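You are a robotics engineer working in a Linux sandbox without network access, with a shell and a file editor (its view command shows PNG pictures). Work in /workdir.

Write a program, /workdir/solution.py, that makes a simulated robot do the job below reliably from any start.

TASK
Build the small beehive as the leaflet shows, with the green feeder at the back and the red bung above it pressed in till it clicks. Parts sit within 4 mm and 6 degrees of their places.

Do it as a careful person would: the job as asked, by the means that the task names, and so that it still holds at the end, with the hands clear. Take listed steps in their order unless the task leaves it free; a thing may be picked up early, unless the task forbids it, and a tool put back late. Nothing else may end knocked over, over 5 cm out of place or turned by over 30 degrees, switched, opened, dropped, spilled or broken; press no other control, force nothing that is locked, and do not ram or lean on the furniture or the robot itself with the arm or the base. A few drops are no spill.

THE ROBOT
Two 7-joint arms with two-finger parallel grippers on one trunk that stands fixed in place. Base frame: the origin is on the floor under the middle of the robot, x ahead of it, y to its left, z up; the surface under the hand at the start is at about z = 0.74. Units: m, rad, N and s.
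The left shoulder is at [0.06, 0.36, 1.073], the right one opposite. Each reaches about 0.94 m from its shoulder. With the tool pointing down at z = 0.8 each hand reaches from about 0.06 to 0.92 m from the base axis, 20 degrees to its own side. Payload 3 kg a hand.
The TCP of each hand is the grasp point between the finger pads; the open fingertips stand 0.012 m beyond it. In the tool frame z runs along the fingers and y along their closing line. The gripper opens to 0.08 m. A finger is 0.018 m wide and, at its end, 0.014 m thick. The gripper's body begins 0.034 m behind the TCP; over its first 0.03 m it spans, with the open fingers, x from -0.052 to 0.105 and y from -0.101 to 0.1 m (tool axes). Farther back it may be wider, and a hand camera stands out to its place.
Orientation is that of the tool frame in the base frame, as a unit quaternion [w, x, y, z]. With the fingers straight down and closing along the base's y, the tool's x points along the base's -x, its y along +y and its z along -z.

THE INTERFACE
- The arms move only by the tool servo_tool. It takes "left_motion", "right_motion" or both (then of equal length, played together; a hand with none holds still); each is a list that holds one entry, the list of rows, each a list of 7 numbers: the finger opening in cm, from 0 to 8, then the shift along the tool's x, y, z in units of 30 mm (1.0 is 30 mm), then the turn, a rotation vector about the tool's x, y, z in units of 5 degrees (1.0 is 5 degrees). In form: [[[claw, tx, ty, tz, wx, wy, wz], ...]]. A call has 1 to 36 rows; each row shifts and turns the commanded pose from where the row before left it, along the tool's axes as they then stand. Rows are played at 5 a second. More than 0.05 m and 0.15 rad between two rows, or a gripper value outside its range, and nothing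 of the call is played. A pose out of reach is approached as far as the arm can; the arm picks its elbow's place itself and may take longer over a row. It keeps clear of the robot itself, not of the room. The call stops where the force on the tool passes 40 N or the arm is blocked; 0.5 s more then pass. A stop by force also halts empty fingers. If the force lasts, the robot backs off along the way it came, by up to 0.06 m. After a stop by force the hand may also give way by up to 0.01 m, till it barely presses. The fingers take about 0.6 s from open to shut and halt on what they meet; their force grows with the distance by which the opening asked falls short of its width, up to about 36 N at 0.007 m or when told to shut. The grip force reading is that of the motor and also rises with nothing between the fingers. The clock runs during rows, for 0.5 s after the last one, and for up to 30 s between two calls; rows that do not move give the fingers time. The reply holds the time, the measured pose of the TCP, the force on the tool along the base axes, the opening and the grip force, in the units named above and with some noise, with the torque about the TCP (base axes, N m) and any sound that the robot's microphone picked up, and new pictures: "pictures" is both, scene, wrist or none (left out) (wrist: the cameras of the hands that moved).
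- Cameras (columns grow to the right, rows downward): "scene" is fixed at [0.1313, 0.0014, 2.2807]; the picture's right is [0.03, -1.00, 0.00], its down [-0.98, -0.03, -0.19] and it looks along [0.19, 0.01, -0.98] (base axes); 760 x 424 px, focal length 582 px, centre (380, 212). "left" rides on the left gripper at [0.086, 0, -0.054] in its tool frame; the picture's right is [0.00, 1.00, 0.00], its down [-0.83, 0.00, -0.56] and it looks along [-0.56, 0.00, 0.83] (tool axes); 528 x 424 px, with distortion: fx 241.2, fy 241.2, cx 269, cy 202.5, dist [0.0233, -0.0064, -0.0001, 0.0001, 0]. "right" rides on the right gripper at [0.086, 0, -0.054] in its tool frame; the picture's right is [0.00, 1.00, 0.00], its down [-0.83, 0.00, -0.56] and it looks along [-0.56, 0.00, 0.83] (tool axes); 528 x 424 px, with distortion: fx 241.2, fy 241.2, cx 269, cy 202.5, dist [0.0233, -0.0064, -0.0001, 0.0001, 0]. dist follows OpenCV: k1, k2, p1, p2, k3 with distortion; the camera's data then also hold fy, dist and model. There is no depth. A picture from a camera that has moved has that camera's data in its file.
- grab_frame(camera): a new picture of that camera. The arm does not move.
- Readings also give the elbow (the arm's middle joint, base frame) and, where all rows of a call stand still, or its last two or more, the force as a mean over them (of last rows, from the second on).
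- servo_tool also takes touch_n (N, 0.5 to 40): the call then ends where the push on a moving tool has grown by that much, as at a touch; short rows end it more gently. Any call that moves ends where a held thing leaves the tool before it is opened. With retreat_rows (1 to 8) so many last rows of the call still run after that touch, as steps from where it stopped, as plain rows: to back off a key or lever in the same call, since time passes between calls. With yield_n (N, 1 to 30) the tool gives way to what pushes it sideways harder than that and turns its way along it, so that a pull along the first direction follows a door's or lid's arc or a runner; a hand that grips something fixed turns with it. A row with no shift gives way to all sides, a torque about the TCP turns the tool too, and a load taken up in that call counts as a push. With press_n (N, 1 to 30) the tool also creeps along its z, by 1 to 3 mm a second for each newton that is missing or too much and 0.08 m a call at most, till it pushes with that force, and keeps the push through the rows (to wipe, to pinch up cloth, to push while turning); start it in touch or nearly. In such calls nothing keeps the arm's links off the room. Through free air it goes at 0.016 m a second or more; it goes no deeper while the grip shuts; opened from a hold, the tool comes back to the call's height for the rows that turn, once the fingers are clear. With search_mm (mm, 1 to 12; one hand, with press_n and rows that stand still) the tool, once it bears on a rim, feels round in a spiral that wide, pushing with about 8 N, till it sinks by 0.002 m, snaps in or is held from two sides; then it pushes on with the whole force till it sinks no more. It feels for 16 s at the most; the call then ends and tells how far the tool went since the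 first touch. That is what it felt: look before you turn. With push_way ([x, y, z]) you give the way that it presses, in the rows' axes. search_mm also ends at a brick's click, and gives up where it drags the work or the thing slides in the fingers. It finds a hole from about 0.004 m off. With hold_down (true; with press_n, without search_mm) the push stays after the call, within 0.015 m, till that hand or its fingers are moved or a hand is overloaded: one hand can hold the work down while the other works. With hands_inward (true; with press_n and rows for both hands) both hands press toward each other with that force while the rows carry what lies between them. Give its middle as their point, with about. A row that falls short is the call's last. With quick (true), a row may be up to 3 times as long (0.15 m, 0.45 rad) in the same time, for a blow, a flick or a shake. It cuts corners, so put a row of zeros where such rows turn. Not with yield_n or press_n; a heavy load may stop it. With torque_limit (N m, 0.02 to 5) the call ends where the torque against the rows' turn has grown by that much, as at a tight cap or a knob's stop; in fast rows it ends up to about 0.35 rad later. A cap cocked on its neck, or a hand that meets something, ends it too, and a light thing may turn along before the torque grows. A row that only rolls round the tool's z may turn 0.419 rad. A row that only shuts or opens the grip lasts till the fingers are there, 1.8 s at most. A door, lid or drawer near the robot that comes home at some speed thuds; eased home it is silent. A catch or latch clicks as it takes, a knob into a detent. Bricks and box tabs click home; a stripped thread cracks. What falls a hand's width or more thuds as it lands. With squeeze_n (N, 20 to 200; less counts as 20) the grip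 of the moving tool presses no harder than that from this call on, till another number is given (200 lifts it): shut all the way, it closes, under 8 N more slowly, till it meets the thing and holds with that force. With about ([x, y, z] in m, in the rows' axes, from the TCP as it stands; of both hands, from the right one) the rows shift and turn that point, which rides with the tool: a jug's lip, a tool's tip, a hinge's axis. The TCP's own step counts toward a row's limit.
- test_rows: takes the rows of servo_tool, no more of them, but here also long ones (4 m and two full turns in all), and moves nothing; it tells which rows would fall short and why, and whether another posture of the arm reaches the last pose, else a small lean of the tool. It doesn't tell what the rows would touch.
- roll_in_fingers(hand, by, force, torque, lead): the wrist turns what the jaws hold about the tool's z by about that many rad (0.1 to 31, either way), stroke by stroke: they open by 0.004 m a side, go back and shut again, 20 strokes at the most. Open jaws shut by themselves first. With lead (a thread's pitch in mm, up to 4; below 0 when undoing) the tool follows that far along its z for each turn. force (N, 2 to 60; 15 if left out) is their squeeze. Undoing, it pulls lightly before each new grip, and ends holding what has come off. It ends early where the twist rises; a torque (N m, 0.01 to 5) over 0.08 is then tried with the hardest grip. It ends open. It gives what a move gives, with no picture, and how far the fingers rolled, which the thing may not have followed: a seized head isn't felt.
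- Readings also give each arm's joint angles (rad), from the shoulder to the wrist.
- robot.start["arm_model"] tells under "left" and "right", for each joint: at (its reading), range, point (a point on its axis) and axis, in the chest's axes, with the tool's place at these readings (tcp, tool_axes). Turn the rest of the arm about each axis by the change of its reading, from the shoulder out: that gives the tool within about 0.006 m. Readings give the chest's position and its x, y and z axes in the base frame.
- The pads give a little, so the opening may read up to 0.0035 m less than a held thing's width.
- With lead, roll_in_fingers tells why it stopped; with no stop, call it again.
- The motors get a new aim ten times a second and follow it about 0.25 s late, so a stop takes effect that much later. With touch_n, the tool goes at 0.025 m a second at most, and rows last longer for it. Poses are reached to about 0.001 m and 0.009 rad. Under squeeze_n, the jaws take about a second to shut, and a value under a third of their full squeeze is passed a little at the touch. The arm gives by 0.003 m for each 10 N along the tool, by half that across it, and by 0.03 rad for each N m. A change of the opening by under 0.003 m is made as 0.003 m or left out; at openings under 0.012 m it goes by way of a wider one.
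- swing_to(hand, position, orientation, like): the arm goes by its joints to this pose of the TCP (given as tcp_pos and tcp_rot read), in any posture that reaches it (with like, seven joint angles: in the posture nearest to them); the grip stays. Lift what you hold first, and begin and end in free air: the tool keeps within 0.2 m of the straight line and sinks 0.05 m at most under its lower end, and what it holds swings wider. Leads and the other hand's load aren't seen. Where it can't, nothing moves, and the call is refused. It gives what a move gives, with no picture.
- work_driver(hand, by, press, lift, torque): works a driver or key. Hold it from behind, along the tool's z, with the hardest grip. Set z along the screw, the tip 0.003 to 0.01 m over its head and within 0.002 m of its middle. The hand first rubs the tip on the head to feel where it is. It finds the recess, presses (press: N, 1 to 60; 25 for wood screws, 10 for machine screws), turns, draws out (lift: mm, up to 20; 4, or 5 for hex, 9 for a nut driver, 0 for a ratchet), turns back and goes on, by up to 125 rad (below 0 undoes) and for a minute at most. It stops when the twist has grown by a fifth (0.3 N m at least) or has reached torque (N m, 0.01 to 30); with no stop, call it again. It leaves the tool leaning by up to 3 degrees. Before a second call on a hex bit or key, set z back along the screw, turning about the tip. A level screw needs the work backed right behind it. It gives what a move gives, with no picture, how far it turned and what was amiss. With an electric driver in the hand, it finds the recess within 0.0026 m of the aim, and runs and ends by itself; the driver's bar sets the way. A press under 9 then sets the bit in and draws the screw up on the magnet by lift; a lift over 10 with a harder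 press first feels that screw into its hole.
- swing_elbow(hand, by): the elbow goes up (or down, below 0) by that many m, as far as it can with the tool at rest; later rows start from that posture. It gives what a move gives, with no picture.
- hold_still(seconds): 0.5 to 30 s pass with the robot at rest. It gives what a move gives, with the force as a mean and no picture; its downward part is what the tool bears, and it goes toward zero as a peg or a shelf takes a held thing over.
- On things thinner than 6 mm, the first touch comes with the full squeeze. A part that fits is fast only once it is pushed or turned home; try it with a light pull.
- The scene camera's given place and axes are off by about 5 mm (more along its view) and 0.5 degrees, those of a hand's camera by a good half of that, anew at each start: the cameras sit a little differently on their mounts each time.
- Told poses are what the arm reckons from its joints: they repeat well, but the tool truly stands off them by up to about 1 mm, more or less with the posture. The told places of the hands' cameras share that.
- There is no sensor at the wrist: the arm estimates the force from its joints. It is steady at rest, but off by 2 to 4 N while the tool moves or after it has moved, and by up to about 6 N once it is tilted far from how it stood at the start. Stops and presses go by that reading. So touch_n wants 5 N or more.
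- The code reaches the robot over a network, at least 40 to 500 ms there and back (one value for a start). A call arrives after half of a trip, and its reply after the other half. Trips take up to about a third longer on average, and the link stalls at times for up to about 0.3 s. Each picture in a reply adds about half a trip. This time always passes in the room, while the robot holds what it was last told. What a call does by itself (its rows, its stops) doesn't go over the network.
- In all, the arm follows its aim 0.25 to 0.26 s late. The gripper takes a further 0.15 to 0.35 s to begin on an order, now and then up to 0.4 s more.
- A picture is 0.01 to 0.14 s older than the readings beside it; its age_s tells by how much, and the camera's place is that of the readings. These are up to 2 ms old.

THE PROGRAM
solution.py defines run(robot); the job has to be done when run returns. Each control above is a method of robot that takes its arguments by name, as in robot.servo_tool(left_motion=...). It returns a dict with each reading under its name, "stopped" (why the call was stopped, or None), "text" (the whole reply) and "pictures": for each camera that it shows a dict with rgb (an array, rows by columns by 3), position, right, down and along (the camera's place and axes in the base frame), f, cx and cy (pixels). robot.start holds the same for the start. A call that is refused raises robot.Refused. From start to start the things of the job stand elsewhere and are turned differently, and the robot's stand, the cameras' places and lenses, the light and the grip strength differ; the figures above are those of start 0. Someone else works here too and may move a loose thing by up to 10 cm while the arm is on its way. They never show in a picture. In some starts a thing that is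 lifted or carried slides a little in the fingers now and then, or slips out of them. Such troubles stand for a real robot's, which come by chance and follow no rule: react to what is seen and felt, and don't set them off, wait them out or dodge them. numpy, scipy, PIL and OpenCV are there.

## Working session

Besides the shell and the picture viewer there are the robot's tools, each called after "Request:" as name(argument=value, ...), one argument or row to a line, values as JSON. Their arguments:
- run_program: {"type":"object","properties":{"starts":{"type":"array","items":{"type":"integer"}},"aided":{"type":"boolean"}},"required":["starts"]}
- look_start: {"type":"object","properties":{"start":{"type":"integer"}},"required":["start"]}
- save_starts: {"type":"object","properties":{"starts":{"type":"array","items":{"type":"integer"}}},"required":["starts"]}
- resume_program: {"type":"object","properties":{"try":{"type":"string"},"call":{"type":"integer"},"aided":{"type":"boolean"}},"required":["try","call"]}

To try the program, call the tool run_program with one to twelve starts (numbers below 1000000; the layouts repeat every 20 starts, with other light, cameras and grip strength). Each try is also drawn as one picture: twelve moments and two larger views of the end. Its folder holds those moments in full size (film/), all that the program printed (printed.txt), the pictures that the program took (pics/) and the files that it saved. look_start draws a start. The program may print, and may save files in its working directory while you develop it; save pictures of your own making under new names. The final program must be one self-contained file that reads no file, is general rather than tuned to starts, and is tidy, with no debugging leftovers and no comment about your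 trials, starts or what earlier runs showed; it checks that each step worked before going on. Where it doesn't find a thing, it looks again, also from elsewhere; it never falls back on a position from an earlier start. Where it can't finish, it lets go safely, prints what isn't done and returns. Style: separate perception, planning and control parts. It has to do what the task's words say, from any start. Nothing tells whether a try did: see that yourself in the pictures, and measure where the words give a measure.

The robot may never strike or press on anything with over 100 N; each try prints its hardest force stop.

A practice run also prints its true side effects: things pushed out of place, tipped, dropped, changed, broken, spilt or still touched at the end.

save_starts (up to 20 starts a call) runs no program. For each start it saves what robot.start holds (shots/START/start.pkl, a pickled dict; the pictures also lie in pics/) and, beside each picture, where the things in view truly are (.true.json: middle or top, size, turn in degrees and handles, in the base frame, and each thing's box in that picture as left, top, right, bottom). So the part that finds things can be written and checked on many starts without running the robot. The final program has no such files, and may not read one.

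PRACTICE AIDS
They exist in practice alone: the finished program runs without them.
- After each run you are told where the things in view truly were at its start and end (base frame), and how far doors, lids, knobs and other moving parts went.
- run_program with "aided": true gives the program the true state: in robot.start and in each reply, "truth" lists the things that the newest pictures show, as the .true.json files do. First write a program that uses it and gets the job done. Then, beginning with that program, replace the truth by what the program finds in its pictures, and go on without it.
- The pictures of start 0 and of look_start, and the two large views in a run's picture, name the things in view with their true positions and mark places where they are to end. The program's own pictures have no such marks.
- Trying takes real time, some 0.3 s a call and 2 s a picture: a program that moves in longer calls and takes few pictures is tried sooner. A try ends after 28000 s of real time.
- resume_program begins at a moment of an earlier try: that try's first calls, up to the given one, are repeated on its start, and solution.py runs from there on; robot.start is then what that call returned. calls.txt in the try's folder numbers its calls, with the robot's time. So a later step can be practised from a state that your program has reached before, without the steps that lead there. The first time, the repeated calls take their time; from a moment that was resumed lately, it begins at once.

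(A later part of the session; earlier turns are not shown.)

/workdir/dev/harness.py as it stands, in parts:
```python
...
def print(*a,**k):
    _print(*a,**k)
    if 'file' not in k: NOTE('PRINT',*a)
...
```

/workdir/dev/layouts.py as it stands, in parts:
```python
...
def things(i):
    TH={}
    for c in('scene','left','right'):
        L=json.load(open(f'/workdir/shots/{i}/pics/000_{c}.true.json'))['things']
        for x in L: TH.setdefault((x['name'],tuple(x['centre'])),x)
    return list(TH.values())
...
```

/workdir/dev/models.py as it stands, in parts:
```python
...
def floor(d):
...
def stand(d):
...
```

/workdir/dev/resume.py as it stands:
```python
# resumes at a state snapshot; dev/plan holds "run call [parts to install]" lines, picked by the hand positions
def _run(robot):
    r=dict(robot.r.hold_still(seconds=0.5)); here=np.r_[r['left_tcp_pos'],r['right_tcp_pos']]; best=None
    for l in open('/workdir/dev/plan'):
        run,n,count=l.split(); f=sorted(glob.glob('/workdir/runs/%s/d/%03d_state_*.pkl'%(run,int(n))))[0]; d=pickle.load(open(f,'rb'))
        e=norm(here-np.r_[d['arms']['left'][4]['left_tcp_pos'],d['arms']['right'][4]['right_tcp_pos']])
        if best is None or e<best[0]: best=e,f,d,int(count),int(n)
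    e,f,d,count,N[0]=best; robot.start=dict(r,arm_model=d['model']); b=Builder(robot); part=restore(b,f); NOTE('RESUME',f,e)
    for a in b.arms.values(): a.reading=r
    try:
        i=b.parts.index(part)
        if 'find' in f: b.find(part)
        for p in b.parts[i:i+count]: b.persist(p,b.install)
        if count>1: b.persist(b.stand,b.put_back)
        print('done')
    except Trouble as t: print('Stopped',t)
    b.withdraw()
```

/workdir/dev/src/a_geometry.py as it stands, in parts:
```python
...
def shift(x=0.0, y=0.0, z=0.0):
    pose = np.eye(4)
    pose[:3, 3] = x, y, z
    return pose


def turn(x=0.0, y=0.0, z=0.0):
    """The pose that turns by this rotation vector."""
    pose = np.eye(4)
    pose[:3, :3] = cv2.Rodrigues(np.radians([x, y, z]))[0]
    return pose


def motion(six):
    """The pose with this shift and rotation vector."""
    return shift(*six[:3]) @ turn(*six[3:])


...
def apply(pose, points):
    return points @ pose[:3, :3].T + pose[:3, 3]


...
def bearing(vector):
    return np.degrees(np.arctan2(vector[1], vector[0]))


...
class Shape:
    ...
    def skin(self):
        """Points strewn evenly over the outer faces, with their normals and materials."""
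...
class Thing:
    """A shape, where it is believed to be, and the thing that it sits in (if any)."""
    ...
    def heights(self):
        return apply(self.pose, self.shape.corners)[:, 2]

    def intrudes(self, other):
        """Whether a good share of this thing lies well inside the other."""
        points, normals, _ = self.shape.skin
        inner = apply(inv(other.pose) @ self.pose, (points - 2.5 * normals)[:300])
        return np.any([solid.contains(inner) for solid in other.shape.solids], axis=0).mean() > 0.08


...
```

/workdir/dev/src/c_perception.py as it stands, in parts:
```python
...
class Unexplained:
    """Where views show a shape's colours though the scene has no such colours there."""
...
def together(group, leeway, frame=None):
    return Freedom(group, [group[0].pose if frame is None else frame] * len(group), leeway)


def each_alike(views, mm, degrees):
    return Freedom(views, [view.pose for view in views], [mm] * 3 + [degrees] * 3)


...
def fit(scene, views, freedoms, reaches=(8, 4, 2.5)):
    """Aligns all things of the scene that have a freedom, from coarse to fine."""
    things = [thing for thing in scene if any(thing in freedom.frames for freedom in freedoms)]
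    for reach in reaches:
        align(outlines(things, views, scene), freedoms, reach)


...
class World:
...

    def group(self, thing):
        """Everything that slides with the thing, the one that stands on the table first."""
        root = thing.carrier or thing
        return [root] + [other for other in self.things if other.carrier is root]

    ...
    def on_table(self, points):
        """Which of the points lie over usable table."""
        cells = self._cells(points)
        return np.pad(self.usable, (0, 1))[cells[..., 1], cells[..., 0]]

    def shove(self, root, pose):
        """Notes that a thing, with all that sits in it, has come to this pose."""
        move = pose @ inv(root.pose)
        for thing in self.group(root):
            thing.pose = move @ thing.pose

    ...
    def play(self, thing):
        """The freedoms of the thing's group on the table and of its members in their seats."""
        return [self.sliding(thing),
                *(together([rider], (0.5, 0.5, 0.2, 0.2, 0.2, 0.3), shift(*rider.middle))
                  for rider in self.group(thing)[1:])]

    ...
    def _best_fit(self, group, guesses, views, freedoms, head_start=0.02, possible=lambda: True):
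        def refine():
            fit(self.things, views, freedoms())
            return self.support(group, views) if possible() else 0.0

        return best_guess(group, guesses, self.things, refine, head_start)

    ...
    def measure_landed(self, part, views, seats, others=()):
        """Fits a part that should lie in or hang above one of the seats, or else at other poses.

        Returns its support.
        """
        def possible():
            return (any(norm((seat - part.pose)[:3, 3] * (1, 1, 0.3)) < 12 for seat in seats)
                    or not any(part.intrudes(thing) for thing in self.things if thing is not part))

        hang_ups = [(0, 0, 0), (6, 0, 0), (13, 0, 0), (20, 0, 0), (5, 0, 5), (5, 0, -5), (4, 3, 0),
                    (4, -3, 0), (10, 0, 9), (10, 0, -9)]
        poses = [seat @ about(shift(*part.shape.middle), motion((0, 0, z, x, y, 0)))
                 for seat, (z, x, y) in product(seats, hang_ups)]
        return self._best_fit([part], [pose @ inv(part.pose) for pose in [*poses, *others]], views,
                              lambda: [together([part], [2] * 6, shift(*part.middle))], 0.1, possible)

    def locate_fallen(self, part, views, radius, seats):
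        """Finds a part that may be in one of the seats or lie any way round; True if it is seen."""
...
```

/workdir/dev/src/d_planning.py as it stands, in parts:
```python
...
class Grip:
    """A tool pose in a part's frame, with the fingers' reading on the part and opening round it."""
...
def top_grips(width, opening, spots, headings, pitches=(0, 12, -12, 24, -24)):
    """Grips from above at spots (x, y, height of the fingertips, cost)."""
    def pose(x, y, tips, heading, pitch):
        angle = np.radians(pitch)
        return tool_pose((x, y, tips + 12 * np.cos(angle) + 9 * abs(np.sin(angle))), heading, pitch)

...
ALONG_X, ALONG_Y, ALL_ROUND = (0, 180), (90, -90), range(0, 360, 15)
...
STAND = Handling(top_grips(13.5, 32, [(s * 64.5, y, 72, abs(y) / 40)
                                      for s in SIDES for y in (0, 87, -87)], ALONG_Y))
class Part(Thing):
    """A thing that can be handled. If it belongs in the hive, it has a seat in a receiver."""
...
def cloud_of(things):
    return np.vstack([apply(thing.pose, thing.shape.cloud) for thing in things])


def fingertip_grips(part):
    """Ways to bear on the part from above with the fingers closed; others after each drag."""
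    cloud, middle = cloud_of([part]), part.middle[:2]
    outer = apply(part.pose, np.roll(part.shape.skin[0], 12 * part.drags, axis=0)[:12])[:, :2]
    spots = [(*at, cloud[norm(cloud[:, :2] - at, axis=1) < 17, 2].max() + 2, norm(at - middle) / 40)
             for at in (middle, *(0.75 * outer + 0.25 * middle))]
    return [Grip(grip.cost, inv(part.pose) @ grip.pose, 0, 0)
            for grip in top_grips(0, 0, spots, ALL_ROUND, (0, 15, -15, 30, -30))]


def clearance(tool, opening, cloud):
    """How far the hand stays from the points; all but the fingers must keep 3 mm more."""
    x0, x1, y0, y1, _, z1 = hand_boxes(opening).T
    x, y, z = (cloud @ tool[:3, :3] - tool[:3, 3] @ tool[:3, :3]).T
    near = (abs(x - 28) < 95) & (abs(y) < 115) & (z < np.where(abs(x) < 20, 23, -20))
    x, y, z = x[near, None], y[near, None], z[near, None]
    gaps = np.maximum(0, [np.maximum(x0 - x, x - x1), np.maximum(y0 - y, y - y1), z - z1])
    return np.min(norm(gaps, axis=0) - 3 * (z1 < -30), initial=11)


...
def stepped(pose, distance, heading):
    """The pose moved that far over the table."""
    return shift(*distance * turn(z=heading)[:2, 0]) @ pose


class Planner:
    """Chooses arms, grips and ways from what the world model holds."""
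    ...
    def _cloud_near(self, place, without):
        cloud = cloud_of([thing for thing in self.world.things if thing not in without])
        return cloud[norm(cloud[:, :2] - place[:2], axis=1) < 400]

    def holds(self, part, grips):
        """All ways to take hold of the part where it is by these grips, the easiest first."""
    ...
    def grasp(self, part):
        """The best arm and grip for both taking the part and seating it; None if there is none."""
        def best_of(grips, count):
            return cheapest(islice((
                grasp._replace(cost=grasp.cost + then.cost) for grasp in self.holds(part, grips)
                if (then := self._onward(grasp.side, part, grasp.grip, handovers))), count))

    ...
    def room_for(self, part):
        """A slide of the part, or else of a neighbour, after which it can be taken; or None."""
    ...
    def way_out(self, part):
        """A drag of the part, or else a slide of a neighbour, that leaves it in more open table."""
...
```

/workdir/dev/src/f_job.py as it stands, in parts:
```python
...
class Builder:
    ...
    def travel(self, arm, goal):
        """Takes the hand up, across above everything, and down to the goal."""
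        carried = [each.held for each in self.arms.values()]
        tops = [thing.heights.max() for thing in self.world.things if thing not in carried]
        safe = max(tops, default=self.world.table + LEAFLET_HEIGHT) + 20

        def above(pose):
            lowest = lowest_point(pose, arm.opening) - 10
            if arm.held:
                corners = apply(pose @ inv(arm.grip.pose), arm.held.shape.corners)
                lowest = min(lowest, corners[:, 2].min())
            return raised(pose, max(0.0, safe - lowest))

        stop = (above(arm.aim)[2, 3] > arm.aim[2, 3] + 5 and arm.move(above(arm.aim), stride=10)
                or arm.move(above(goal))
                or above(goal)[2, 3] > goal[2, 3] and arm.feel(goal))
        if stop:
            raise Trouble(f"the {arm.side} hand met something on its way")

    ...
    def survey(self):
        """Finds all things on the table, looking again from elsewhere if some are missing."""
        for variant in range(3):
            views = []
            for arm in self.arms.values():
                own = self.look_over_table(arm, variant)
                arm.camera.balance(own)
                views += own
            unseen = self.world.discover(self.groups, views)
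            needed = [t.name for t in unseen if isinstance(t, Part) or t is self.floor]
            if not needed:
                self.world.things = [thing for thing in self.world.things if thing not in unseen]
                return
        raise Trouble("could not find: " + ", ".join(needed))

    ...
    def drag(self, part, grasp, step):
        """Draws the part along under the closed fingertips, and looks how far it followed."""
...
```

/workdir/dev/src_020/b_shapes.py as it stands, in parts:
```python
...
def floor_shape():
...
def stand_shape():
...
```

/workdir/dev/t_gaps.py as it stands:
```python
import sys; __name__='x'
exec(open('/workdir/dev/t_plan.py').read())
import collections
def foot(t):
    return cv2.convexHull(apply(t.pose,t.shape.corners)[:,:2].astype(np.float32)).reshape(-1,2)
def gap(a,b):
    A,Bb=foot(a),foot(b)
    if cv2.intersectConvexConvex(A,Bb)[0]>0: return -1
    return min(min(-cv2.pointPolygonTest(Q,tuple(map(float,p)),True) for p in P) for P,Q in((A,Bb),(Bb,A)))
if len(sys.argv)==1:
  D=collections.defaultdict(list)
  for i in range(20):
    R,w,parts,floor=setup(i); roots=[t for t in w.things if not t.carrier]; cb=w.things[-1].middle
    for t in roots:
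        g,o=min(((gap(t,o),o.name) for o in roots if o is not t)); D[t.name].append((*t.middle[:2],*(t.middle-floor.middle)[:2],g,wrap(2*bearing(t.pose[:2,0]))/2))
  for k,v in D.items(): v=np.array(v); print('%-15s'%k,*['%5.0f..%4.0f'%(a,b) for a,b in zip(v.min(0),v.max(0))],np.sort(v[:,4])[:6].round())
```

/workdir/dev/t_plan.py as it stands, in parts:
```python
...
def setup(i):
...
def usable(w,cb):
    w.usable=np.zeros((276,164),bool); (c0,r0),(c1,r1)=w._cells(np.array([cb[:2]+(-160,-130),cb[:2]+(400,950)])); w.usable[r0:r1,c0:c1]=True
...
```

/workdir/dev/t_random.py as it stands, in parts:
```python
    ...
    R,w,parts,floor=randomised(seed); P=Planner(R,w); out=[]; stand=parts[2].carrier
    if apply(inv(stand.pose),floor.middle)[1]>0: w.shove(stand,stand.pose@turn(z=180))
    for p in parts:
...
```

```bash
cd /workdir/dev; ls ../runs/032_start16/d | grep "^46.*state"; echo "032_start16 460 1" > plan; (timeout 560 python t_random.py 0 120 > /tmp/r1.txt 2>&1 & timeout 560 python t_random.py 120 240 > /tmp/r2.txt 2>&1; wait); cat /tmp/r1.txt /tmp/r2.txt | cut -c1-400
```

```text
460_state_press.pkl
31 floor [812.  77. 768.] 83 ['entrance block at [670. 578. 748.] holds 97', 'comb frame at [566. 224. 793.] holds 86', 'comb frame at [574. 191. 793.] holds 98', 'roof at [ 772. -236.  781.] holds 5']
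46 floor [792.  84. 768.] 83 ['entrance block at [634. 579. 748.] holds 71', 'comb frame at [460. 279. 793.] holds 94', 'comb frame at [457. 245. 793.] holds 112']
56 floor [797. 199. 768.] 79 ['entrance block at [554. 676. 748.] holds 76', 'comb frame at [493. 317. 793.] holds 80']
72 floor [780.  70. 768.] 80 ['entrance block at [590. 589. 748.] holds 50', 'comb frame at [496. 228. 793.] holds 116']
144 floor [743.   8. 768.] 83 ['entrance block at [670. 487. 748.] holds 103']
163 floor [796. 104. 768.] 83 ['entrance block at [840. 594. 748.] holds 35', 'comb frame at [462. 248. 793.] holds 104', 'comb frame at [461. 214. 793.] holds 120', 'roof at [ 772. -230.  781.] holds 10']
168 floor [759. 204. 768.] 81 ['entrance block at [566. 714. 748.] holds 47', 'queen cage at [ 877. -340.  768.] holds 22']
Traceback (most recent call last):
  File "/workdir/dev/t_random.py", line 28, in <module>
    sl=P.room_for(p) or P.way_out(p); slides[p.name,sl and sl.part.name]+=1
                        ~~~~~~~~~^^^
  File "/workdir/dev/src/d_planning.py", line 373, in way_out
    grips = fingertip_grips(part) if thing is part else thing.handling.grips
            ~~~~~~~~~~~~~~~^^^^^^
  File "/workdir/dev/src/d_planning.py", line 160, in fingertip_grips
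    spots = [(*at, cloud[norm(cloud[:, :2] - at, axis=1) < 17, 2].max() + 2, norm(at - middle) / 40)
                   ~~~~~~~~~~~~~~~~~~~~~~~~~~~~~~~~~~~~~~~~~~~~~~~~~~^^
ValueError: zero-size array to reduction operation maximum which has no identity
```

Request:
resume_program(
  try="runs/032_start16",
  call=460,
  aided=true,
)

```text
start 16: the program ran to its end; ended at 1021 s after 24 calls; force stops 0; side effects: none; picture: runs/033_start16/film.png
truly, at the start (base frame, m): hive floor middle [0.649, 0.029, 0.767], turned -90.0 degrees; entrance block middle [0.575, 0.454, 0.748], turned 178.0 degrees; hive body middle [0.8, 0.286, 0.796], turned 100.0 degrees; comb frame middle [0.562, 0.286, 0.793], turned -4.0 degrees; comb frame middle [0.559, 0.252, 0.793], turned -4.0 degrees; comb frame middle [0.554, 0.185, 0.793], turned -4.0 degrees; comb frame middle [0.552, 0.151, 0.793], turned -4.0 degrees; frame feeder middle [0.557, 0.219, 0.793], turned -4.0 degrees; crown board middle [0.498, -0.188, 0.751], turned 3.0 degrees; queen cage middle [0.501, -0.324, 0.767], turned 37.0 degrees; hive roof middle [0.744, -0.233, 0.782], turned 177.0 degrees; feed bung middle [0.499, -0.395, 0.75], turned -97.0 degrees; cage block middle [0.57, -0.325, 0.755], turned -90.0 degrees; frame stand middle [0.557, 0.219, 0.789], turned -4.0 degrees; leaflet middle [0.972, -0.286, 0.873], turned -95.0 degrees
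truly, at the end (base frame, m): hive floor middle [0.649, 0.029, 0.767], turned -90.0 degrees; entrance block middle [0.573, 0.028, 0.776], turned 90.0 degrees; hive body middle [0.667, 0.028, 0.84], turned 90.0 degrees; comb frame middle [0.667, 0.027, 0.844], turned -90.0 degrees; crown board middle [0.667, 0.028, 0.901], turned -90.0 degrees; queen cage middle [0.501, -0.324, 0.767], turned 37.0 degrees; hive roof middle [0.744, -0.233, 0.782], turned 177.0 degrees; feed bung middle [0.735, -0.002, 0.899], turned -93.0 degrees; frame stand middle [0.591, 0.389, 0.789], turned -4.0 degrees
done
```

```bash
cd /workdir/dev; python - <<'E'
p='src/d_planning.py'; s=open(p).read()
old=s[s.index('def fingertip_grips'):s.index('def clearance')]
new='''def fingertip_grips(part):
    """Ways to bear on the part from above with the fingers closed; others after each drag."""
    cloud, middle = cloud_of([part]), part.middle[:2]
    outer = apply(part.pose, np.roll(part.shape.skin[0], 12 * part.drags, axis=0)[:12])[:, :2]
    spots = [(*at, under.max() + 2, norm(at - middle) / 40)
             for at in (middle, *(0.75 * outer + 0.25 * middle))
             if (under := cloud[norm(cloud[:, :2] - at, axis=1) < 17, 2]).size]
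    return [Grip(grip.cost, inv(part.pose) @ grip.pose, 0, 0)
            for grip in top_grips(0, 0, spots, ALL_ROUND, (0, 15, -15, 30, -30))]


'''
s=s.replace(old,new); open(p,'w').write(s)
p='t_random.py'; s=open(p).read()
s=s.replace("    if apply(inv(stand","    if floor.middle[0]>725: continue\n    if apply(inv(stand"); open(p,'w').write(s)
E
(timeout 570 python t_random.py 0 130 > /tmp/r1.txt 2>&1 & timeout 570 python t_random.py 130 260 > /tmp/r2.txt 2>&1; wait); cat /tmp/r1.txt /tmp/r2.txt | cut -c1-600
```

```text
bad 0 {('entrance block', 'body'): 9, ('pitch', 0): 115, ('entrance block', 'entrance block'): 10, ('pitch', 9): 1, ('entrance block', 'frame stand'): 11, ('pitch', 3): 4, ('comb frame', 'frame stand'): 15, ('crown board', 'roof'): 2}
176 floor [674.  68. 768.] -94 ['body at [941. 162. 797.] holds 0']
179 floor [720.  16. 768.] 84 ['entrance block at [616. 559. 748.] holds 103']
236 floor [671.  60. 768.] -80 ['body at [923. 157. 797.] holds 0']
bad 3 {('pitch', 0): 122, ('entrance block', 'frame stand'): 14, ('crown board', 'roof'): 6, ('entrance block', 'body'): 6, ('entrance block', 'entrance block'): 14, ('comb frame', 'frame stand'): 12, ('crown board', 'crown board'): 1, ('body', None): 2, ('entrance block', None): 1, ('pitch', 3): 1}
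```

```bash
cd /workdir/dev; cat > t_shoved.py <<'E'
import sys; _b=sys.argv[1:]; sys.argv=['x','lib']
exec(open('/workdir/dev/t_gaps.py').read())
bad=n=0; sl_n=0
for seed in range(int(_b[0]),int(_b[1])):
    rng=np.random.default_rng(seed); R,w,parts,floor=setup(seed%20); cb=w.things[-1].middle; usable(w,cb); P=Planner(R,w); stand=parts[2].carrier
    if apply(inv(stand.pose),floor.middle)[1]>0: w.shove(stand,stand.pose@turn(z=180))
    for p in parts:
        if not p.carrier:
            keep=[t.pose for t in w.things]; p0=p.pose
            for k in range(50):
                a=rng.uniform(0,360); d=rng.uniform(50,100); w.shove(p,stepped(p0,d,a)@turn(z=rng.uniform(-25,25)))
                if all(gap(p,o)>=8 for o in w.things if o is not p and not o.carrier) and w.on_table(apply(p.pose,p.shape.corners)).all(): break
            else: w.shove(p,p0)
            m=p.middle; n+=1
            for k in range(5):
                if g:=P.grasp(p): break
                sl=P.room_for(p) or P.way_out(p); sl_n+=1
                if not sl: break
                w.shove(sl.part,sl.part.pose@motion(sl.step))
            if not g: bad+=1; print(seed,p.name,m.round(),round(bearing(p.pose[:2,0])),'holds',len(P.holds(p,p.handling.grips)),flush=True)
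            for t,q in zip(w.things,keep): t.pose=q
        p.pose=p.home; p.carrier=floor
print('bad',bad,'of',n,'slides',sl_n)
E
(timeout 570 python t_shoved.py 0 100 > /tmp/r1.txt 2>&1 & timeout 570 python t_shoved.py 100 200 > /tmp/r2.txt 2>&1; wait); cat /tmp/r1.txt /tmp/r2.txt | cut -c1-200
```

```text
bad 0 of 600 slides 25
bad 0 of 600 slides 28
```

```bash
cd /workdir/dev; rm -f resume.py; awk 'length>100 {print FILENAME":"FNR": "$0}' src/*.py; python -m pyflakes --version 2>/dev/null; which ruff flake8 pylint
```

```text
src/c_perception.py:95:                 along, across = hue @ wanted[:2] / strength, hue @ (wanted[1], -wanted[0]) / strength
src/c_perception.py:201:             misfits[material] = np.minimum(norm(seen - wanted, axis=2) / (0.1 + norm(wanted) / 4), 2)
src/c_perception.py:235:             column, row = (np.clip(seen[..., axis] / depth / self.STEP + 0.5, 0, side - 1).astype(int)
src/c_perception.py:254:         turns, middles, _ = best_of(turns, spot + chance.normal(0, radius / 5, (len(turns), 3)), 300)
src/c_perception.py:286:     far, material, upward = (each.reshape(4, -1) for each in (np.minimum(far, 1e4), material, upward))
src/c_perception.py:602:             if all(norm(step[:3]) > 6 or (root.shape.period and norm(step[3:]) > 5) for step in steps):
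src/c_perception.py:616:         fit(self.things, views, [*self.play(floor), *(each_alike([v], 1.2, 0.2) for v in views[1:])],
src/c_perception.py:675:                               lambda: [together([part], [2] * 6, shift(*part.middle))], 0.1, possible)
src/c_perception.py:684:         clues = Unexplained(part.shape, views, [thing for thing in self.things if thing is not part])
src/d_planning.py:110:     + top_grips(13.5, 34, [(0, s * 94, z, (z - 70) / 20) for s in SIDES for z in (83, 90)], ALONG_X),
src/d_planning.py:365:                 others = self._cloud_near(part.middle, [part]) if thing is part else cloud_of([thing])
src/d_planning.py:399:     floor, stand = Thing("floor", floor_shape(), rest), Part("frame stand", stand_shape(), rest, STAND)
src/f_job.py:340:             goals = [shift(*-share * self.stand_shift) @ stand.pose for share in (1, 0.85, 0.7, 0.5)]which: no ruff in (/usr/local/sbin:/usr/local/bin:/usr/sbin:/usr/bin:/sbin:/bin)
which: no flake8 in (/usr/local/sbin:/usr/local/bin:/usr/sbin:/usr/bin:/sbin:/bin)
which: no pylint in (/usr/local/sbin:/usr/local/bin:/usr/sbin:/usr/bin:/sbin:/bin)
```

```bash
cd /workdir/dev; python - <<'E'
def sub(p,pairs):
    s=open(p).read()
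    for a,b in pairs:
        assert s.count(a)==1,(p,a,s.count(a)); s=s.replace(a,b)
    open(p,'w').write(s)
sub('src/c_perception.py',[
('''                along, across = hue @ wanted[:2] / strength, hue @ (wanted[1], -wanted[0]) / strength
''','''                along = hue @ wanted[:2] / strength
                across = hue @ (wanted[1], -wanted[0]) / strength
'''),
('''            misfits[material] = np.minimum(norm(seen - wanted, axis=2) / (0.1 + norm(wanted) / 4), 2)
''','''            tolerance = 0.1 + norm(wanted) / 4
            misfits[material] = np.minimum(norm(seen - wanted, axis=2) / tolerance, 2)
'''),
('''            column, row = (np.clip(seen[..., axis] / depth / self.STEP + 0.5, 0, side - 1).astype(int)
                           for axis, side in enumerate(depths.shape[::-1]))
''','''            column, row = (
                np.clip(seen[..., axis] / depth / self.STEP + 0.5, 0, side - 1).astype(int)
                for axis, side in enumerate(depths.shape[::-1]))
'''),
('''        turns, middles, _ = best_of(turns, spot + chance.normal(0, radius / 5, (len(turns), 3)), 300)
''','''        middles = spot + chance.normal(0, radius / 5, (len(turns), 3))
        turns, middles, _ = best_of(turns, middles, 300)
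'''),
('''    far, material, upward = (each.reshape(4, -1) for each in (np.minimum(far, 1e4), material, upward))
''','''    far = np.minimum(far, 1e4)
    far, material, upward = (each.reshape(4, -1) for each in (far, material, upward))
'''),
('''            if all(norm(step[:3]) > 6 or (root.shape.period and norm(step[3:]) > 5) for step in steps):
''','''            if all(norm(step[:3]) > 6 or (root.shape.period and norm(step[3:]) > 5)
                   for step in steps):
'''),
('''        fit(self.things, views, [*self.play(floor), *(each_alike([v], 1.2, 0.2) for v in views[1:])],
            reaches=(5, 2.5, 2.5))
''','''        freedoms = [*self.play(floor), *(each_alike([view], 1.2, 0.2) for view in views[1:])]
        fit(self.things, views, freedoms, reaches=(5, 2.5, 2.5))
'''),
('''        return self._best_fit([part], [pose @ inv(part.pose) for pose in [*poses, *others]], views,
                              lambda: [together([part], [2] * 6, shift(*part.middle))], 0.1, possible)
''','''        return self._best_fit([part], [pose @ inv(part.pose) for pose in [*poses, *others]], views,
                              lambda: [together([part], [2] * 6, shift(*part.middle))],
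                              head_start=0.1, possible=possible)
'''),
('''        clues = Unexplained(part.shape, views, [thing for thing in self.things if thing is not part])
''','''        clues = Unexplained(part.shape, views, self.all_but([part]))
'''),
('''                    or not any(part.intrudes(thing) for thing in self.things if thing is not part))
''','''                    or not any(map(part.intrudes, self.all_but([part]))))
'''),
('''    def group(self, thing):
''','''    def all_but(self, excepted):
        return [thing for thing in self.things if thing not in excepted]

    def group(self, thing):
'''),
])
sub('src/d_planning.py',[
('''    + top_grips(13.5, 34, [(0, s * 94, z, (z - 70) / 20) for s in SIDES for z in (83, 90)], ALONG_X),
    entry=11''','''    + top_grips(13.5, 34, [(0, s * 94, z, (z - 70) / 20) for s in SIDES for z in (83, 90)],
                ALONG_X), entry=11'''),
('''                others = self._cloud_near(part.middle, [part]) if thing is part else cloud_of([thing])
''','''                others = cloud_of(self.world.all_but([part]) if thing is part else [thing])
'''),
('''cloud_of([thing for thing in self.world.things if thing not in without])''','''cloud_of(self.world.all_but(without))'''),
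('''    floor, stand = Thing("floor", floor_shape(), rest), Part("frame stand", stand_shape(), rest, STAND)
''','''    floor = Thing("floor", floor_shape(), rest)
    stand = Part("frame stand", stand_shape(), rest, STAND)
'''),
])
sub('src/f_job.py',[
('''            goals = [shift(*-share * self.stand_shift) @ stand.pose for share in (1, 0.85, 0.7, 0.5)]
''','''            goals = [shift(*-share * self.stand_shift) @ stand.pose
                     for share in (1, 0.85, 0.7, 0.5)]
'''),
('''[thing.heights.max() for thing in self.world.things if thing not in carried]''','''[thing.heights.max() for thing in self.world.all_but(carried)]'''),
('''[thing for thing in self.world.things if thing not in unseen]''','''self.world.all_but(unseen)'''),
])
E
awk 'length>100 {print FILENAME":"FNR": "$0}' src/*.py; python t_out.py 020_start6:426 020_start18:321; cp -r src src_034; cp sol_harness.py ../solution.py; ls resume.py; head -3 faults.py; cat grade.py
```

```text
020_start6:426 comb frame slant 85 z 748 ['frame stand w13 lean0 [ -0. 110.]', 'comb frame w0 lean0 [130.  75.]', 'GRASP left 5.6'] 9s
020_start18:321 comb frame slant 0 z 782 ['comb frame w0 lean30 [ 75. 130.]', 'GRASP left 1.9'] 6s
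# practice only: opens the fingers in mid-carry, to practise finding and picking up dropped parts
DROPS=[] and [[0,3,8],[1,4,9],[2,7,10],[5,6,0],[3,8,9],[2,4,1]]   # indices into Builder.parts
def fault(proxy,k):
"""grade.py runs... : last known true pose of each part against its seat (floor frame), and anomalies of the log"""
import sys,pickle,re,numpy as np
np.set_printoptions(precision=1,suppress=True,linewidth=200)
SEAT={'entrance block':[(0,-76.5,776)],'hive body':[(0,17.5,840)],'frame feeder':[(0,85.5,844)],'comb frame':[(0,17.5+34*k,844) for k in(1,0,-1,-2)],
 'crown board':[(0,17.5,901)],'feed bung':[(30,85.7,899.4)],'queen cage':[(-36,.4,882)],'hive roof':[(0,17.5,924)]}
for run in sys.argv[1:]:
    H=pickle.load(open(run+'/hist.pkl','rb')); last={}; fl=None; f0=None
    for n,name,r,held in H:
        T=r.get('truth') or []
        for t in T:
            if t['name']=='hive floor': fl=t; f0=f0 or t
        for t in T:
            if t['name'] in SEAT and fl:
                a=np.radians(fl['yaw']); c=(np.array(t['centre'])-[*fl['centre'][:2],0])*1000
                c=np.array([c[0]*np.cos(a)+c[1]*np.sin(a),-c[0]*np.sin(a)+c[1]*np.cos(a),c[2]])
                S=np.array(SEAT[t['name']]); k=np.linalg.norm(S-c,axis=1).argmin(); e=c-S[k]
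                if t['name']=='comb frame' and np.linalg.norm(e)>17: continue
                last[t['name'],k]=(e,0 if t['name'] in('feed bung','queen cage') else (t['yaw']-fl['yaw']+90)%180-90,t.get('tilt',0))
    out=[]
    for nm,S in SEAT.items():
        for k in range(len(S)):
            v=last.get((nm,k))
            out.append('NONE' if v is None else '%.1f'%np.linalg.norm(v[0])+('(%s y%d t%d)'%v if np.linalg.norm(v[0])>2.6 or abs(v[1])>2 or v[2]>2 else ''))
    print(run,' '.join(out),'floor moved',(np.array(fl['centre'])-f0['centre'])[:2]*1000 if fl else None)
    L=open(run+'/log.txt').read().splitlines(); low={}
    prev=None
    for l in L:
        m=re.match(r'\s*(\d+)\s+\d+\s+lowered (\D+) \[',l)
        if m: low.setdefault(cur,[]).append(m[1])
        if ' plan ' in l: cur=l.split('(')[0].split(None,3)[3]+'@'+l.split()[0]
        if re.search('PRINT Tr|PRINT St|short|stop|Error',l) and 'snap' not in l: print('    ',l[:190])
    print('     retries:',{k:len(v) for k,v in low.items() if len(v)>1})ls: cannot access 'resume.py': No such file or directory
```

Request:
run_program(
  starts=[200,201,202,203,204,205,206,208,210,211],
  aided=true,
)

```text
start 200: the program ran to its end; ended at 825 s after 393 calls; force stops 0; side effects: none; picture: runs/034_start200/film.png
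truly, at the start (base frame, m): hive floor middle [0.643, 0.139, 0.767], turned 83.0 degrees; entrance block middle [0.482, 0.519, 0.748], turned -113.0 degrees; hive body middle [0.636, 0.357, 0.796], turned -86.0 degrees; comb frame middle [0.404, 0.339, 0.793], turned 5.0 degrees; comb frame middle [0.407, 0.305, 0.793], turned 5.0 degrees; comb frame middle [0.413, 0.237, 0.793], turned 5.0 degrees; comb frame middle [0.416, 0.204, 0.793], turned 5.0 degrees; frame feeder middle [0.41, 0.271, 0.793], turned 5.0 degrees; crown board middle [0.329, 0.014, 0.751], turned -178.0 degrees; queen cage middle [0.329, -0.127, 0.767], turned 173.0 degrees; hive roof middle [0.555, -0.089, 0.782], turned -74.0 degrees; feed bung middle [0.335, -0.319, 0.75], turned -135.0 degrees; frame stand middle [0.41, 0.271, 0.789], turned 5.0 degrees; leaflet middle [0.859, -0.214, 0.873], turned -91.0 degrees
truly, at the end (base frame, m): hive floor middle [0.643, 0.138, 0.767], turned 83.0 degrees; hive body middle [0.626, 0.14, 0.84], turned -97.0 degrees; hive roof middle [0.626, 0.139, 0.924], turned 83.0 degrees; frame stand middle [0.409, 0.275, 0.789], turned 5.0 degrees
Trouble: the bung slipped out of the fingers.
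Trouble: could not take the roof: the fingers closed to 0 mm.
The hive is built.

start 201: the program ran to its end; ended at 653 s after 352 calls; force stops 0; side effects: none; picture: runs/034_start201/film.png
truly, at the start (base frame, m): hive floor middle [0.703, 0.128, 0.767], turned 90.0 degrees; entrance block middle [0.563, 0.558, 0.748], turned 143.0 degrees; hive body middle [0.717, 0.341, 0.796], turned -81.0 degrees; comb frame middle [0.436, 0.415, 0.793], turned -10.0 degrees; comb frame middle [0.43, 0.382, 0.793], turned -10.0 degrees; comb frame middle [0.419, 0.315, 0.793], turned -10.0 degrees; comb frame middle [0.413, 0.281, 0.793], turned -10.0 degrees; frame feeder middle [0.425, 0.348, 0.793], turned -10.0 degrees; crown board middle [0.418, -0.109, 0.751], turned -10.0 degrees; queen cage middle [0.546, -0.382, 0.767], turned 124.0 degrees; hive roof middle [0.644, -0.09, 0.782], turned 81.0 degrees; feed bung middle [0.387, -0.307, 0.75], turned 168.0 degrees; frame stand middle [0.425, 0.348, 0.789], turned -10.0 degrees; cage block middle [0.47, -0.275, 0.755], turned -90.0 degrees; leaflet middle [0.905, -0.232, 0.873], turned -93.0 degrees
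truly, at the end (base frame, m): hive floor middle [0.703, 0.128, 0.767], turned 90.0 degrees; hive body middle [0.686, 0.128, 0.84], turned -90.0 degrees; hive roof middle [0.687, 0.127, 0.924], turned 90.0 degrees; frame stand middle [0.424, 0.347, 0.789], turned -10.0 degrees
The hive is built.

start 202: the program ran to its end; ended at 626 s after 348 calls; force stops 0; side effects: none; picture: runs/034_start202/film.png
truly, at the start (base frame, m): hive floor middle [0.602, 0.15, 0.767], turned -92.0 degrees; entrance block middle [0.661, 0.477, 0.748], turned -97.0 degrees; hive body middle [0.881, 0.27, 0.796], turned -101.0 degrees; comb frame middle [0.496, 0.416, 0.793], turned 0.0 degrees; comb frame middle [0.496, 0.382, 0.793], turned 0.0 degrees; comb frame middle [0.496, 0.314, 0.793], turned 0.0 degrees; comb frame middle [0.496, 0.28, 0.793], turned 0.0 degrees; frame feeder middle [0.496, 0.348, 0.793], turned 0.0 degrees; crown board middle [0.451, -0.054, 0.751], turned -3.0 degrees; queen cage middle [0.686, -0.292, 0.767], turned 160.0 degrees; hive roof middle [0.673, -0.071, 0.782], turned -1.0 degrees; feed bung middle [0.441, -0.197, 0.75], turned 116.0 degrees; frame stand middle [0.496, 0.348, 0.789], turned 0.0 degrees; leaflet middle [0.911, -0.219, 0.873], turned -99.0 degrees; cage block middle [0.52, -0.225, 0.755], turned -90.0 degrees
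truly, at the end (base frame, m): hive floor middle [0.602, 0.15, 0.767], turned -92.0 degrees; hive body middle [0.62, 0.149, 0.84], turned -92.0 degrees; hive roof middle [0.621, 0.149, 0.924], turned 88.0 degrees; frame stand middle [0.496, 0.348, 0.789], turned 0.0 degrees
The hive is built.

start 203: the program ran to its end; ended at 715 s after 365 calls; force stops 1, the hardest at 40 N; side effects: none; picture: runs/034_start203/film.png
truly, at the start (base frame, m): hive floor middle [0.53, 0.045, 0.767], turned -91.0 degrees; entrance block middle [0.533, 0.448, 0.748], turned -167.0 degrees; hive body middle [0.649, 0.293, 0.796], turned -93.0 degrees; comb frame middle [0.413, 0.354, 0.793], turned -13.0 degrees; comb frame middle [0.405, 0.321, 0.793], turned -13.0 degrees; comb frame middle [0.391, 0.254, 0.793], turned -13.0 degrees; comb frame middle [0.383, 0.221, 0.793], turned -13.0 degrees; frame feeder middle [0.398, 0.287, 0.793], turned -13.0 degrees; crown board middle [0.368, -0.178, 0.751], turned 6.0 degrees; queen cage middle [0.319, -0.351, 0.767], turned 80.0 degrees; hive roof middle [0.598, -0.191, 0.782], turned 166.0 degrees; feed bung middle [0.304, -0.403, 0.75], turned 14.0 degrees; frame stand middle [0.398, 0.287, 0.789], turned -13.0 degrees; leaflet middle [0.856, -0.287, 0.873], turned -87.0 degrees; cage block middle [0.42, -0.325, 0.755], turned -90.0 degrees
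truly, at the end (base frame, m): hive floor middle [0.53, 0.045, 0.767], turned -91.0 degrees; entrance block middle [0.454, 0.046, 0.776], turned 89.0 degrees; hive body middle [0.548, 0.045, 0.84], turned 89.0 degrees; hive roof middle [0.548, 0.044, 0.924], turned 89.0 degrees; cage block middle [0.42, -0.325, 0.755], turned -90.0 degrees; frame stand middle [0.398, 0.286, 0.789], turned -13.0 degrees
Trouble: could not take the body: the fingers closed to 0 mm.
The hive is built.

start 204: the program ran to its end; ended at 1302 s after 530 calls; force stops 0; side effects: none; picture: runs/034_start204/film.png
truly, at the start (base frame, m): hive floor middle [0.437, 0.038, 0.767], turned -88.0 degrees; entrance block middle [0.388, 0.414, 0.748], turned 14.0 degrees; hive body middle [0.712, 0.213, 0.796], turned -121.0 degrees; comb frame middle [0.38, 0.324, 0.793], turned -20.0 degrees; comb frame middle [0.368, 0.292, 0.793], turned -20.0 degrees; comb frame middle [0.345, 0.228, 0.793], turned -20.0 degrees; comb frame middle [0.334, 0.196, 0.793], turned -20.0 degrees; frame feeder middle [0.357, 0.26, 0.793], turned -20.0 degrees; crown board middle [0.322, -0.165, 0.751], turned 0.0 degrees; hive roof middle [0.532, -0.222, 0.782], turned 20.0 degrees; leaflet middle [0.804, -0.163, 0.873], turned -91.0 degrees; frame stand middle [0.357, 0.26, 0.789], turned -20.0 degrees; cage block middle [0.37, -0.325, 0.755], turned -90.0 degrees
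truly, at the end (base frame, m): hive floor middle [0.437, 0.038, 0.767], turned -88.0 degrees; entrance block middle [0.361, 0.036, 0.776], turned -88.0 degrees; hive body middle [0.455, 0.038, 0.84], turned -88.0 degrees; hive roof middle [0.456, 0.038, 0.924], turned -88.0 degrees; cage block middle [0.37, -0.325, 0.755], turned -90.0 degrees; frame stand middle [0.356, 0.26, 0.789], turned -20.0 degrees
Trouble: the comb frame slipped out of the fingers.
Trouble: the comb frame is nowhere to be seen.
Trouble: the comb frame is not where it was.
Trouble: the comb frame is not where it was.
Trouble: the crown board slipped out of the fingers.
The hive is built.

start 205: the program ran to its end; ended at 763 s after 351 calls; force stops 0; side effects: none; picture: runs/034_start205/film.png
truly, at the start (base frame, m): hive floor middle [0.6, 0.148, 0.767], turned -82.0 degrees; entrance block middle [0.55, 0.617, 0.748], turned 102.0 degrees; hive body middle [0.775, 0.364, 0.796], turned 106.0 degrees; comb frame middle [0.478, 0.423, 0.793], turned -6.0 degrees; comb frame middle [0.475, 0.389, 0.793], turned -6.0 degrees; comb frame middle [0.468, 0.321, 0.793], turned -6.0 degrees; comb frame middle [0.464, 0.287, 0.793], turned -6.0 degrees; frame feeder middle [0.471, 0.355, 0.793], turned -6.0 degrees; crown board middle [0.507, -0.066, 0.751], turned 5.0 degrees; queen cage middle [0.563, -0.306, 0.767], turned 146.0 degrees; hive roof middle [0.695, -0.099, 0.782], turned 2.0 degrees; feed bung middle [0.397, -0.216, 0.75], turned -94.0 degrees; frame stand middle [0.471, 0.355, 0.789], turned -6.0 degrees; cage block middle [0.52, -0.225, 0.755], turned -90.0 degrees; leaflet middle [0.962, -0.096, 0.873], turned -90.0 degrees
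truly, at the end (base frame, m): hive floor middle [0.6, 0.148, 0.767], turned -82.0 degrees; entrance block middle [0.524, 0.138, 0.776], turned 98.0 degrees; hive body middle [0.617, 0.15, 0.84], turned 98.0 degrees; hive roof middle [0.616, 0.15, 0.924], turned 98.0 degrees; frame stand middle [0.471, 0.355, 0.789], turned -6.0 degrees
The hive is built.

start 206: the program ran to its end; ended at 638 s after 348 calls; force stops 0; side effects: none; picture: runs/034_start206/film.png
truly, at the start (base frame, m): hive floor middle [0.539, 0.033, 0.767], turned -92.0 degrees; entrance block middle [0.659, 0.435, 0.748], turned 154.0 degrees; hive body middle [0.804, 0.201, 0.796], turned 24.0 degrees; comb frame middle [0.511, 0.378, 0.793], turned -2.0 degrees; comb frame middle [0.51, 0.344, 0.793], turned -2.0 degrees; comb frame middle [0.508, 0.276, 0.793], turned -2.0 degrees; comb frame middle [0.507, 0.242, 0.793], turned -2.0 degrees; frame feeder middle [0.509, 0.31, 0.793], turned -2.0 degrees; crown board middle [0.477, -0.185, 0.751], turned -3.0 degrees; queen cage middle [0.375, -0.313, 0.767], turned -65.0 degrees; hive roof middle [0.695, -0.243, 0.782], turned -176.0 degrees; frame stand middle [0.509, 0.31, 0.789], turned -2.0 degrees; cage block middle [0.52, -0.325, 0.755], turned -90.0 degrees; leaflet middle [0.957, -0.231, 0.873], turned -89.0 degrees
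truly, at the end (base frame, m): hive floor middle [0.54, 0.033, 0.767], turned -92.0 degrees; entrance block middle [0.463, 0.036, 0.776], turned 88.0 degrees; hive body middle [0.557, 0.033, 0.84], turned -92.0 degrees; hive roof middle [0.558, 0.033, 0.924], turned 88.0 degrees; frame stand middle [0.509, 0.314, 0.789], turned -1.0 degrees; cage block middle [0.52, -0.325, 0.755], turned -90.0 degrees
The hive is built.

start 208: the program ran to its end; ended at 667 s after 352 calls; force stops 0; side effects: none; picture: runs/034_start208/film.png
truly, at the start (base frame, m): hive floor middle [0.492, 0.139, 0.767], turned -88.0 degrees; entrance block middle [0.365, 0.516, 0.748], turned -159.0 degrees; hive body middle [0.675, 0.359, 0.796], turned -132.0 degrees; comb frame middle [0.369, 0.408, 0.793], turned -3.0 degrees; comb frame middle [0.367, 0.374, 0.793], turned -3.0 degrees; comb frame middle [0.363, 0.306, 0.793], turned -3.0 degrees; comb frame middle [0.361, 0.272, 0.793], turned -3.0 degrees; frame feeder middle [0.365, 0.34, 0.793], turned -3.0 degrees; crown board middle [0.373, -0.064, 0.751], turned -6.0 degrees; queen cage middle [0.345, -0.206, 0.767], turned 91.0 degrees; hive roof middle [0.58, -0.136, 0.782], turned 18.0 degrees; feed bung middle [0.358, -0.261, 0.75], turned -176.0 degrees; frame stand middle [0.365, 0.34, 0.789], turned -3.0 degrees; cage block middle [0.42, -0.225, 0.755], turned -90.0 degrees; leaflet middle [0.815, -0.167, 0.873], turned -89.0 degrees
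truly, at the end (base frame, m): hive floor middle [0.492, 0.139, 0.767], turned -88.0 degrees; entrance block middle [0.416, 0.136, 0.776], turned 92.0 degrees; hive body middle [0.51, 0.139, 0.84], turned -88.0 degrees; hive roof middle [0.508, 0.138, 0.924], turned 92.0 degrees; frame stand middle [0.365, 0.338, 0.789], turned -3.0 degrees
The hive is built.

start 210: the program ran to its end; ended at 768 s after 395 calls; force stops 0; side effects: none; picture: runs/034_start210/film.png
truly, at the start (base frame, m): hive floor middle [0.536, 0.188, 0.767], turned -94.0 degrees; entrance block middle [0.572, 0.607, 0.748], turned -9.0 degrees; hive body middle [0.709, 0.432, 0.796], turned 22.0 degrees; comb frame middle [0.492, 0.475, 0.793], turned -2.0 degrees; comb frame middle [0.491, 0.442, 0.793], turned -2.0 degrees; comb frame middle [0.489, 0.374, 0.793], turned -2.0 degrees; comb frame middle [0.488, 0.34, 0.793], turned -2.0 degrees; frame feeder middle [0.49, 0.408, 0.793], turned -2.0 degrees; crown board middle [0.404, -0.016, 0.751], turned 5.0 degrees; queen cage middle [0.631, -0.22, 0.767], turned 46.0 degrees; hive roof middle [0.605, -0.035, 0.782], turned 0.0 degrees; feed bung middle [0.361, -0.193, 0.75], turned 109.0 degrees; frame stand middle [0.49, 0.408, 0.789], turned -2.0 degrees; leaflet middle [0.88, -0.117, 0.873], turned -83.0 degrees; cage block middle [0.47, -0.175, 0.755], turned -90.0 degrees
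truly, at the end (base frame, m): hive floor middle [0.536, 0.187, 0.767], turned -94.0 degrees; hive body middle [0.554, 0.186, 0.84], turned 85.0 degrees; hive roof middle [0.554, 0.186, 0.924], turned 86.0 degrees; frame stand middle [0.49, 0.409, 0.789], turned -1.0 degrees
Trouble: the bung slipped out of the fingers.
The hive is built.

start 211: the program ran to its end; ended at 677 s after 349 calls; force stops 0; side effects: none; picture: runs/034_start211/film.png
truly, at the start (base frame, m): hive floor middle [0.48, 0.1, 0.767], turned -97.0 degrees; entrance block middle [0.471, 0.446, 0.748], turned 169.0 degrees; hive body middle [0.623, 0.293, 0.796], turned 94.0 degrees; comb frame middle [0.367, 0.381, 0.793], turned 4.0 degrees; comb frame middle [0.369, 0.347, 0.793], turned 4.0 degrees; comb frame middle [0.374, 0.28, 0.793], turned 4.0 degrees; comb frame middle [0.376, 0.246, 0.793], turned 4.0 degrees; frame feeder middle [0.371, 0.314, 0.793], turned 4.0 degrees; crown board middle [0.353, -0.125, 0.751], turned 4.0 degrees; queen cage middle [0.284, 0.048, 0.767], turned 0.0 degrees; hive roof middle [0.55, -0.151, 0.782], turned -1.0 degrees; feed bung middle [0.358, -0.336, 0.75], turned 111.0 degrees; frame stand middle [0.371, 0.314, 0.789], turned 4.0 degrees; leaflet middle [0.79, -0.138, 0.873], turned -80.0 degrees; cage block middle [0.42, -0.275, 0.755], turned -90.0 degrees
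truly, at the end (base frame, m): hive floor middle [0.48, 0.1, 0.767], turned -97.0 degrees; entrance block middle [0.405, 0.109, 0.776], turned 83.0 degrees; hive body middle [0.497, 0.098, 0.84], turned 83.0 degrees; hive roof middle [0.496, 0.098, 0.924], turned 83.0 degrees; frame stand middle [0.371, 0.314, 0.789], turned 4.0 degrees
The hive is built.
```

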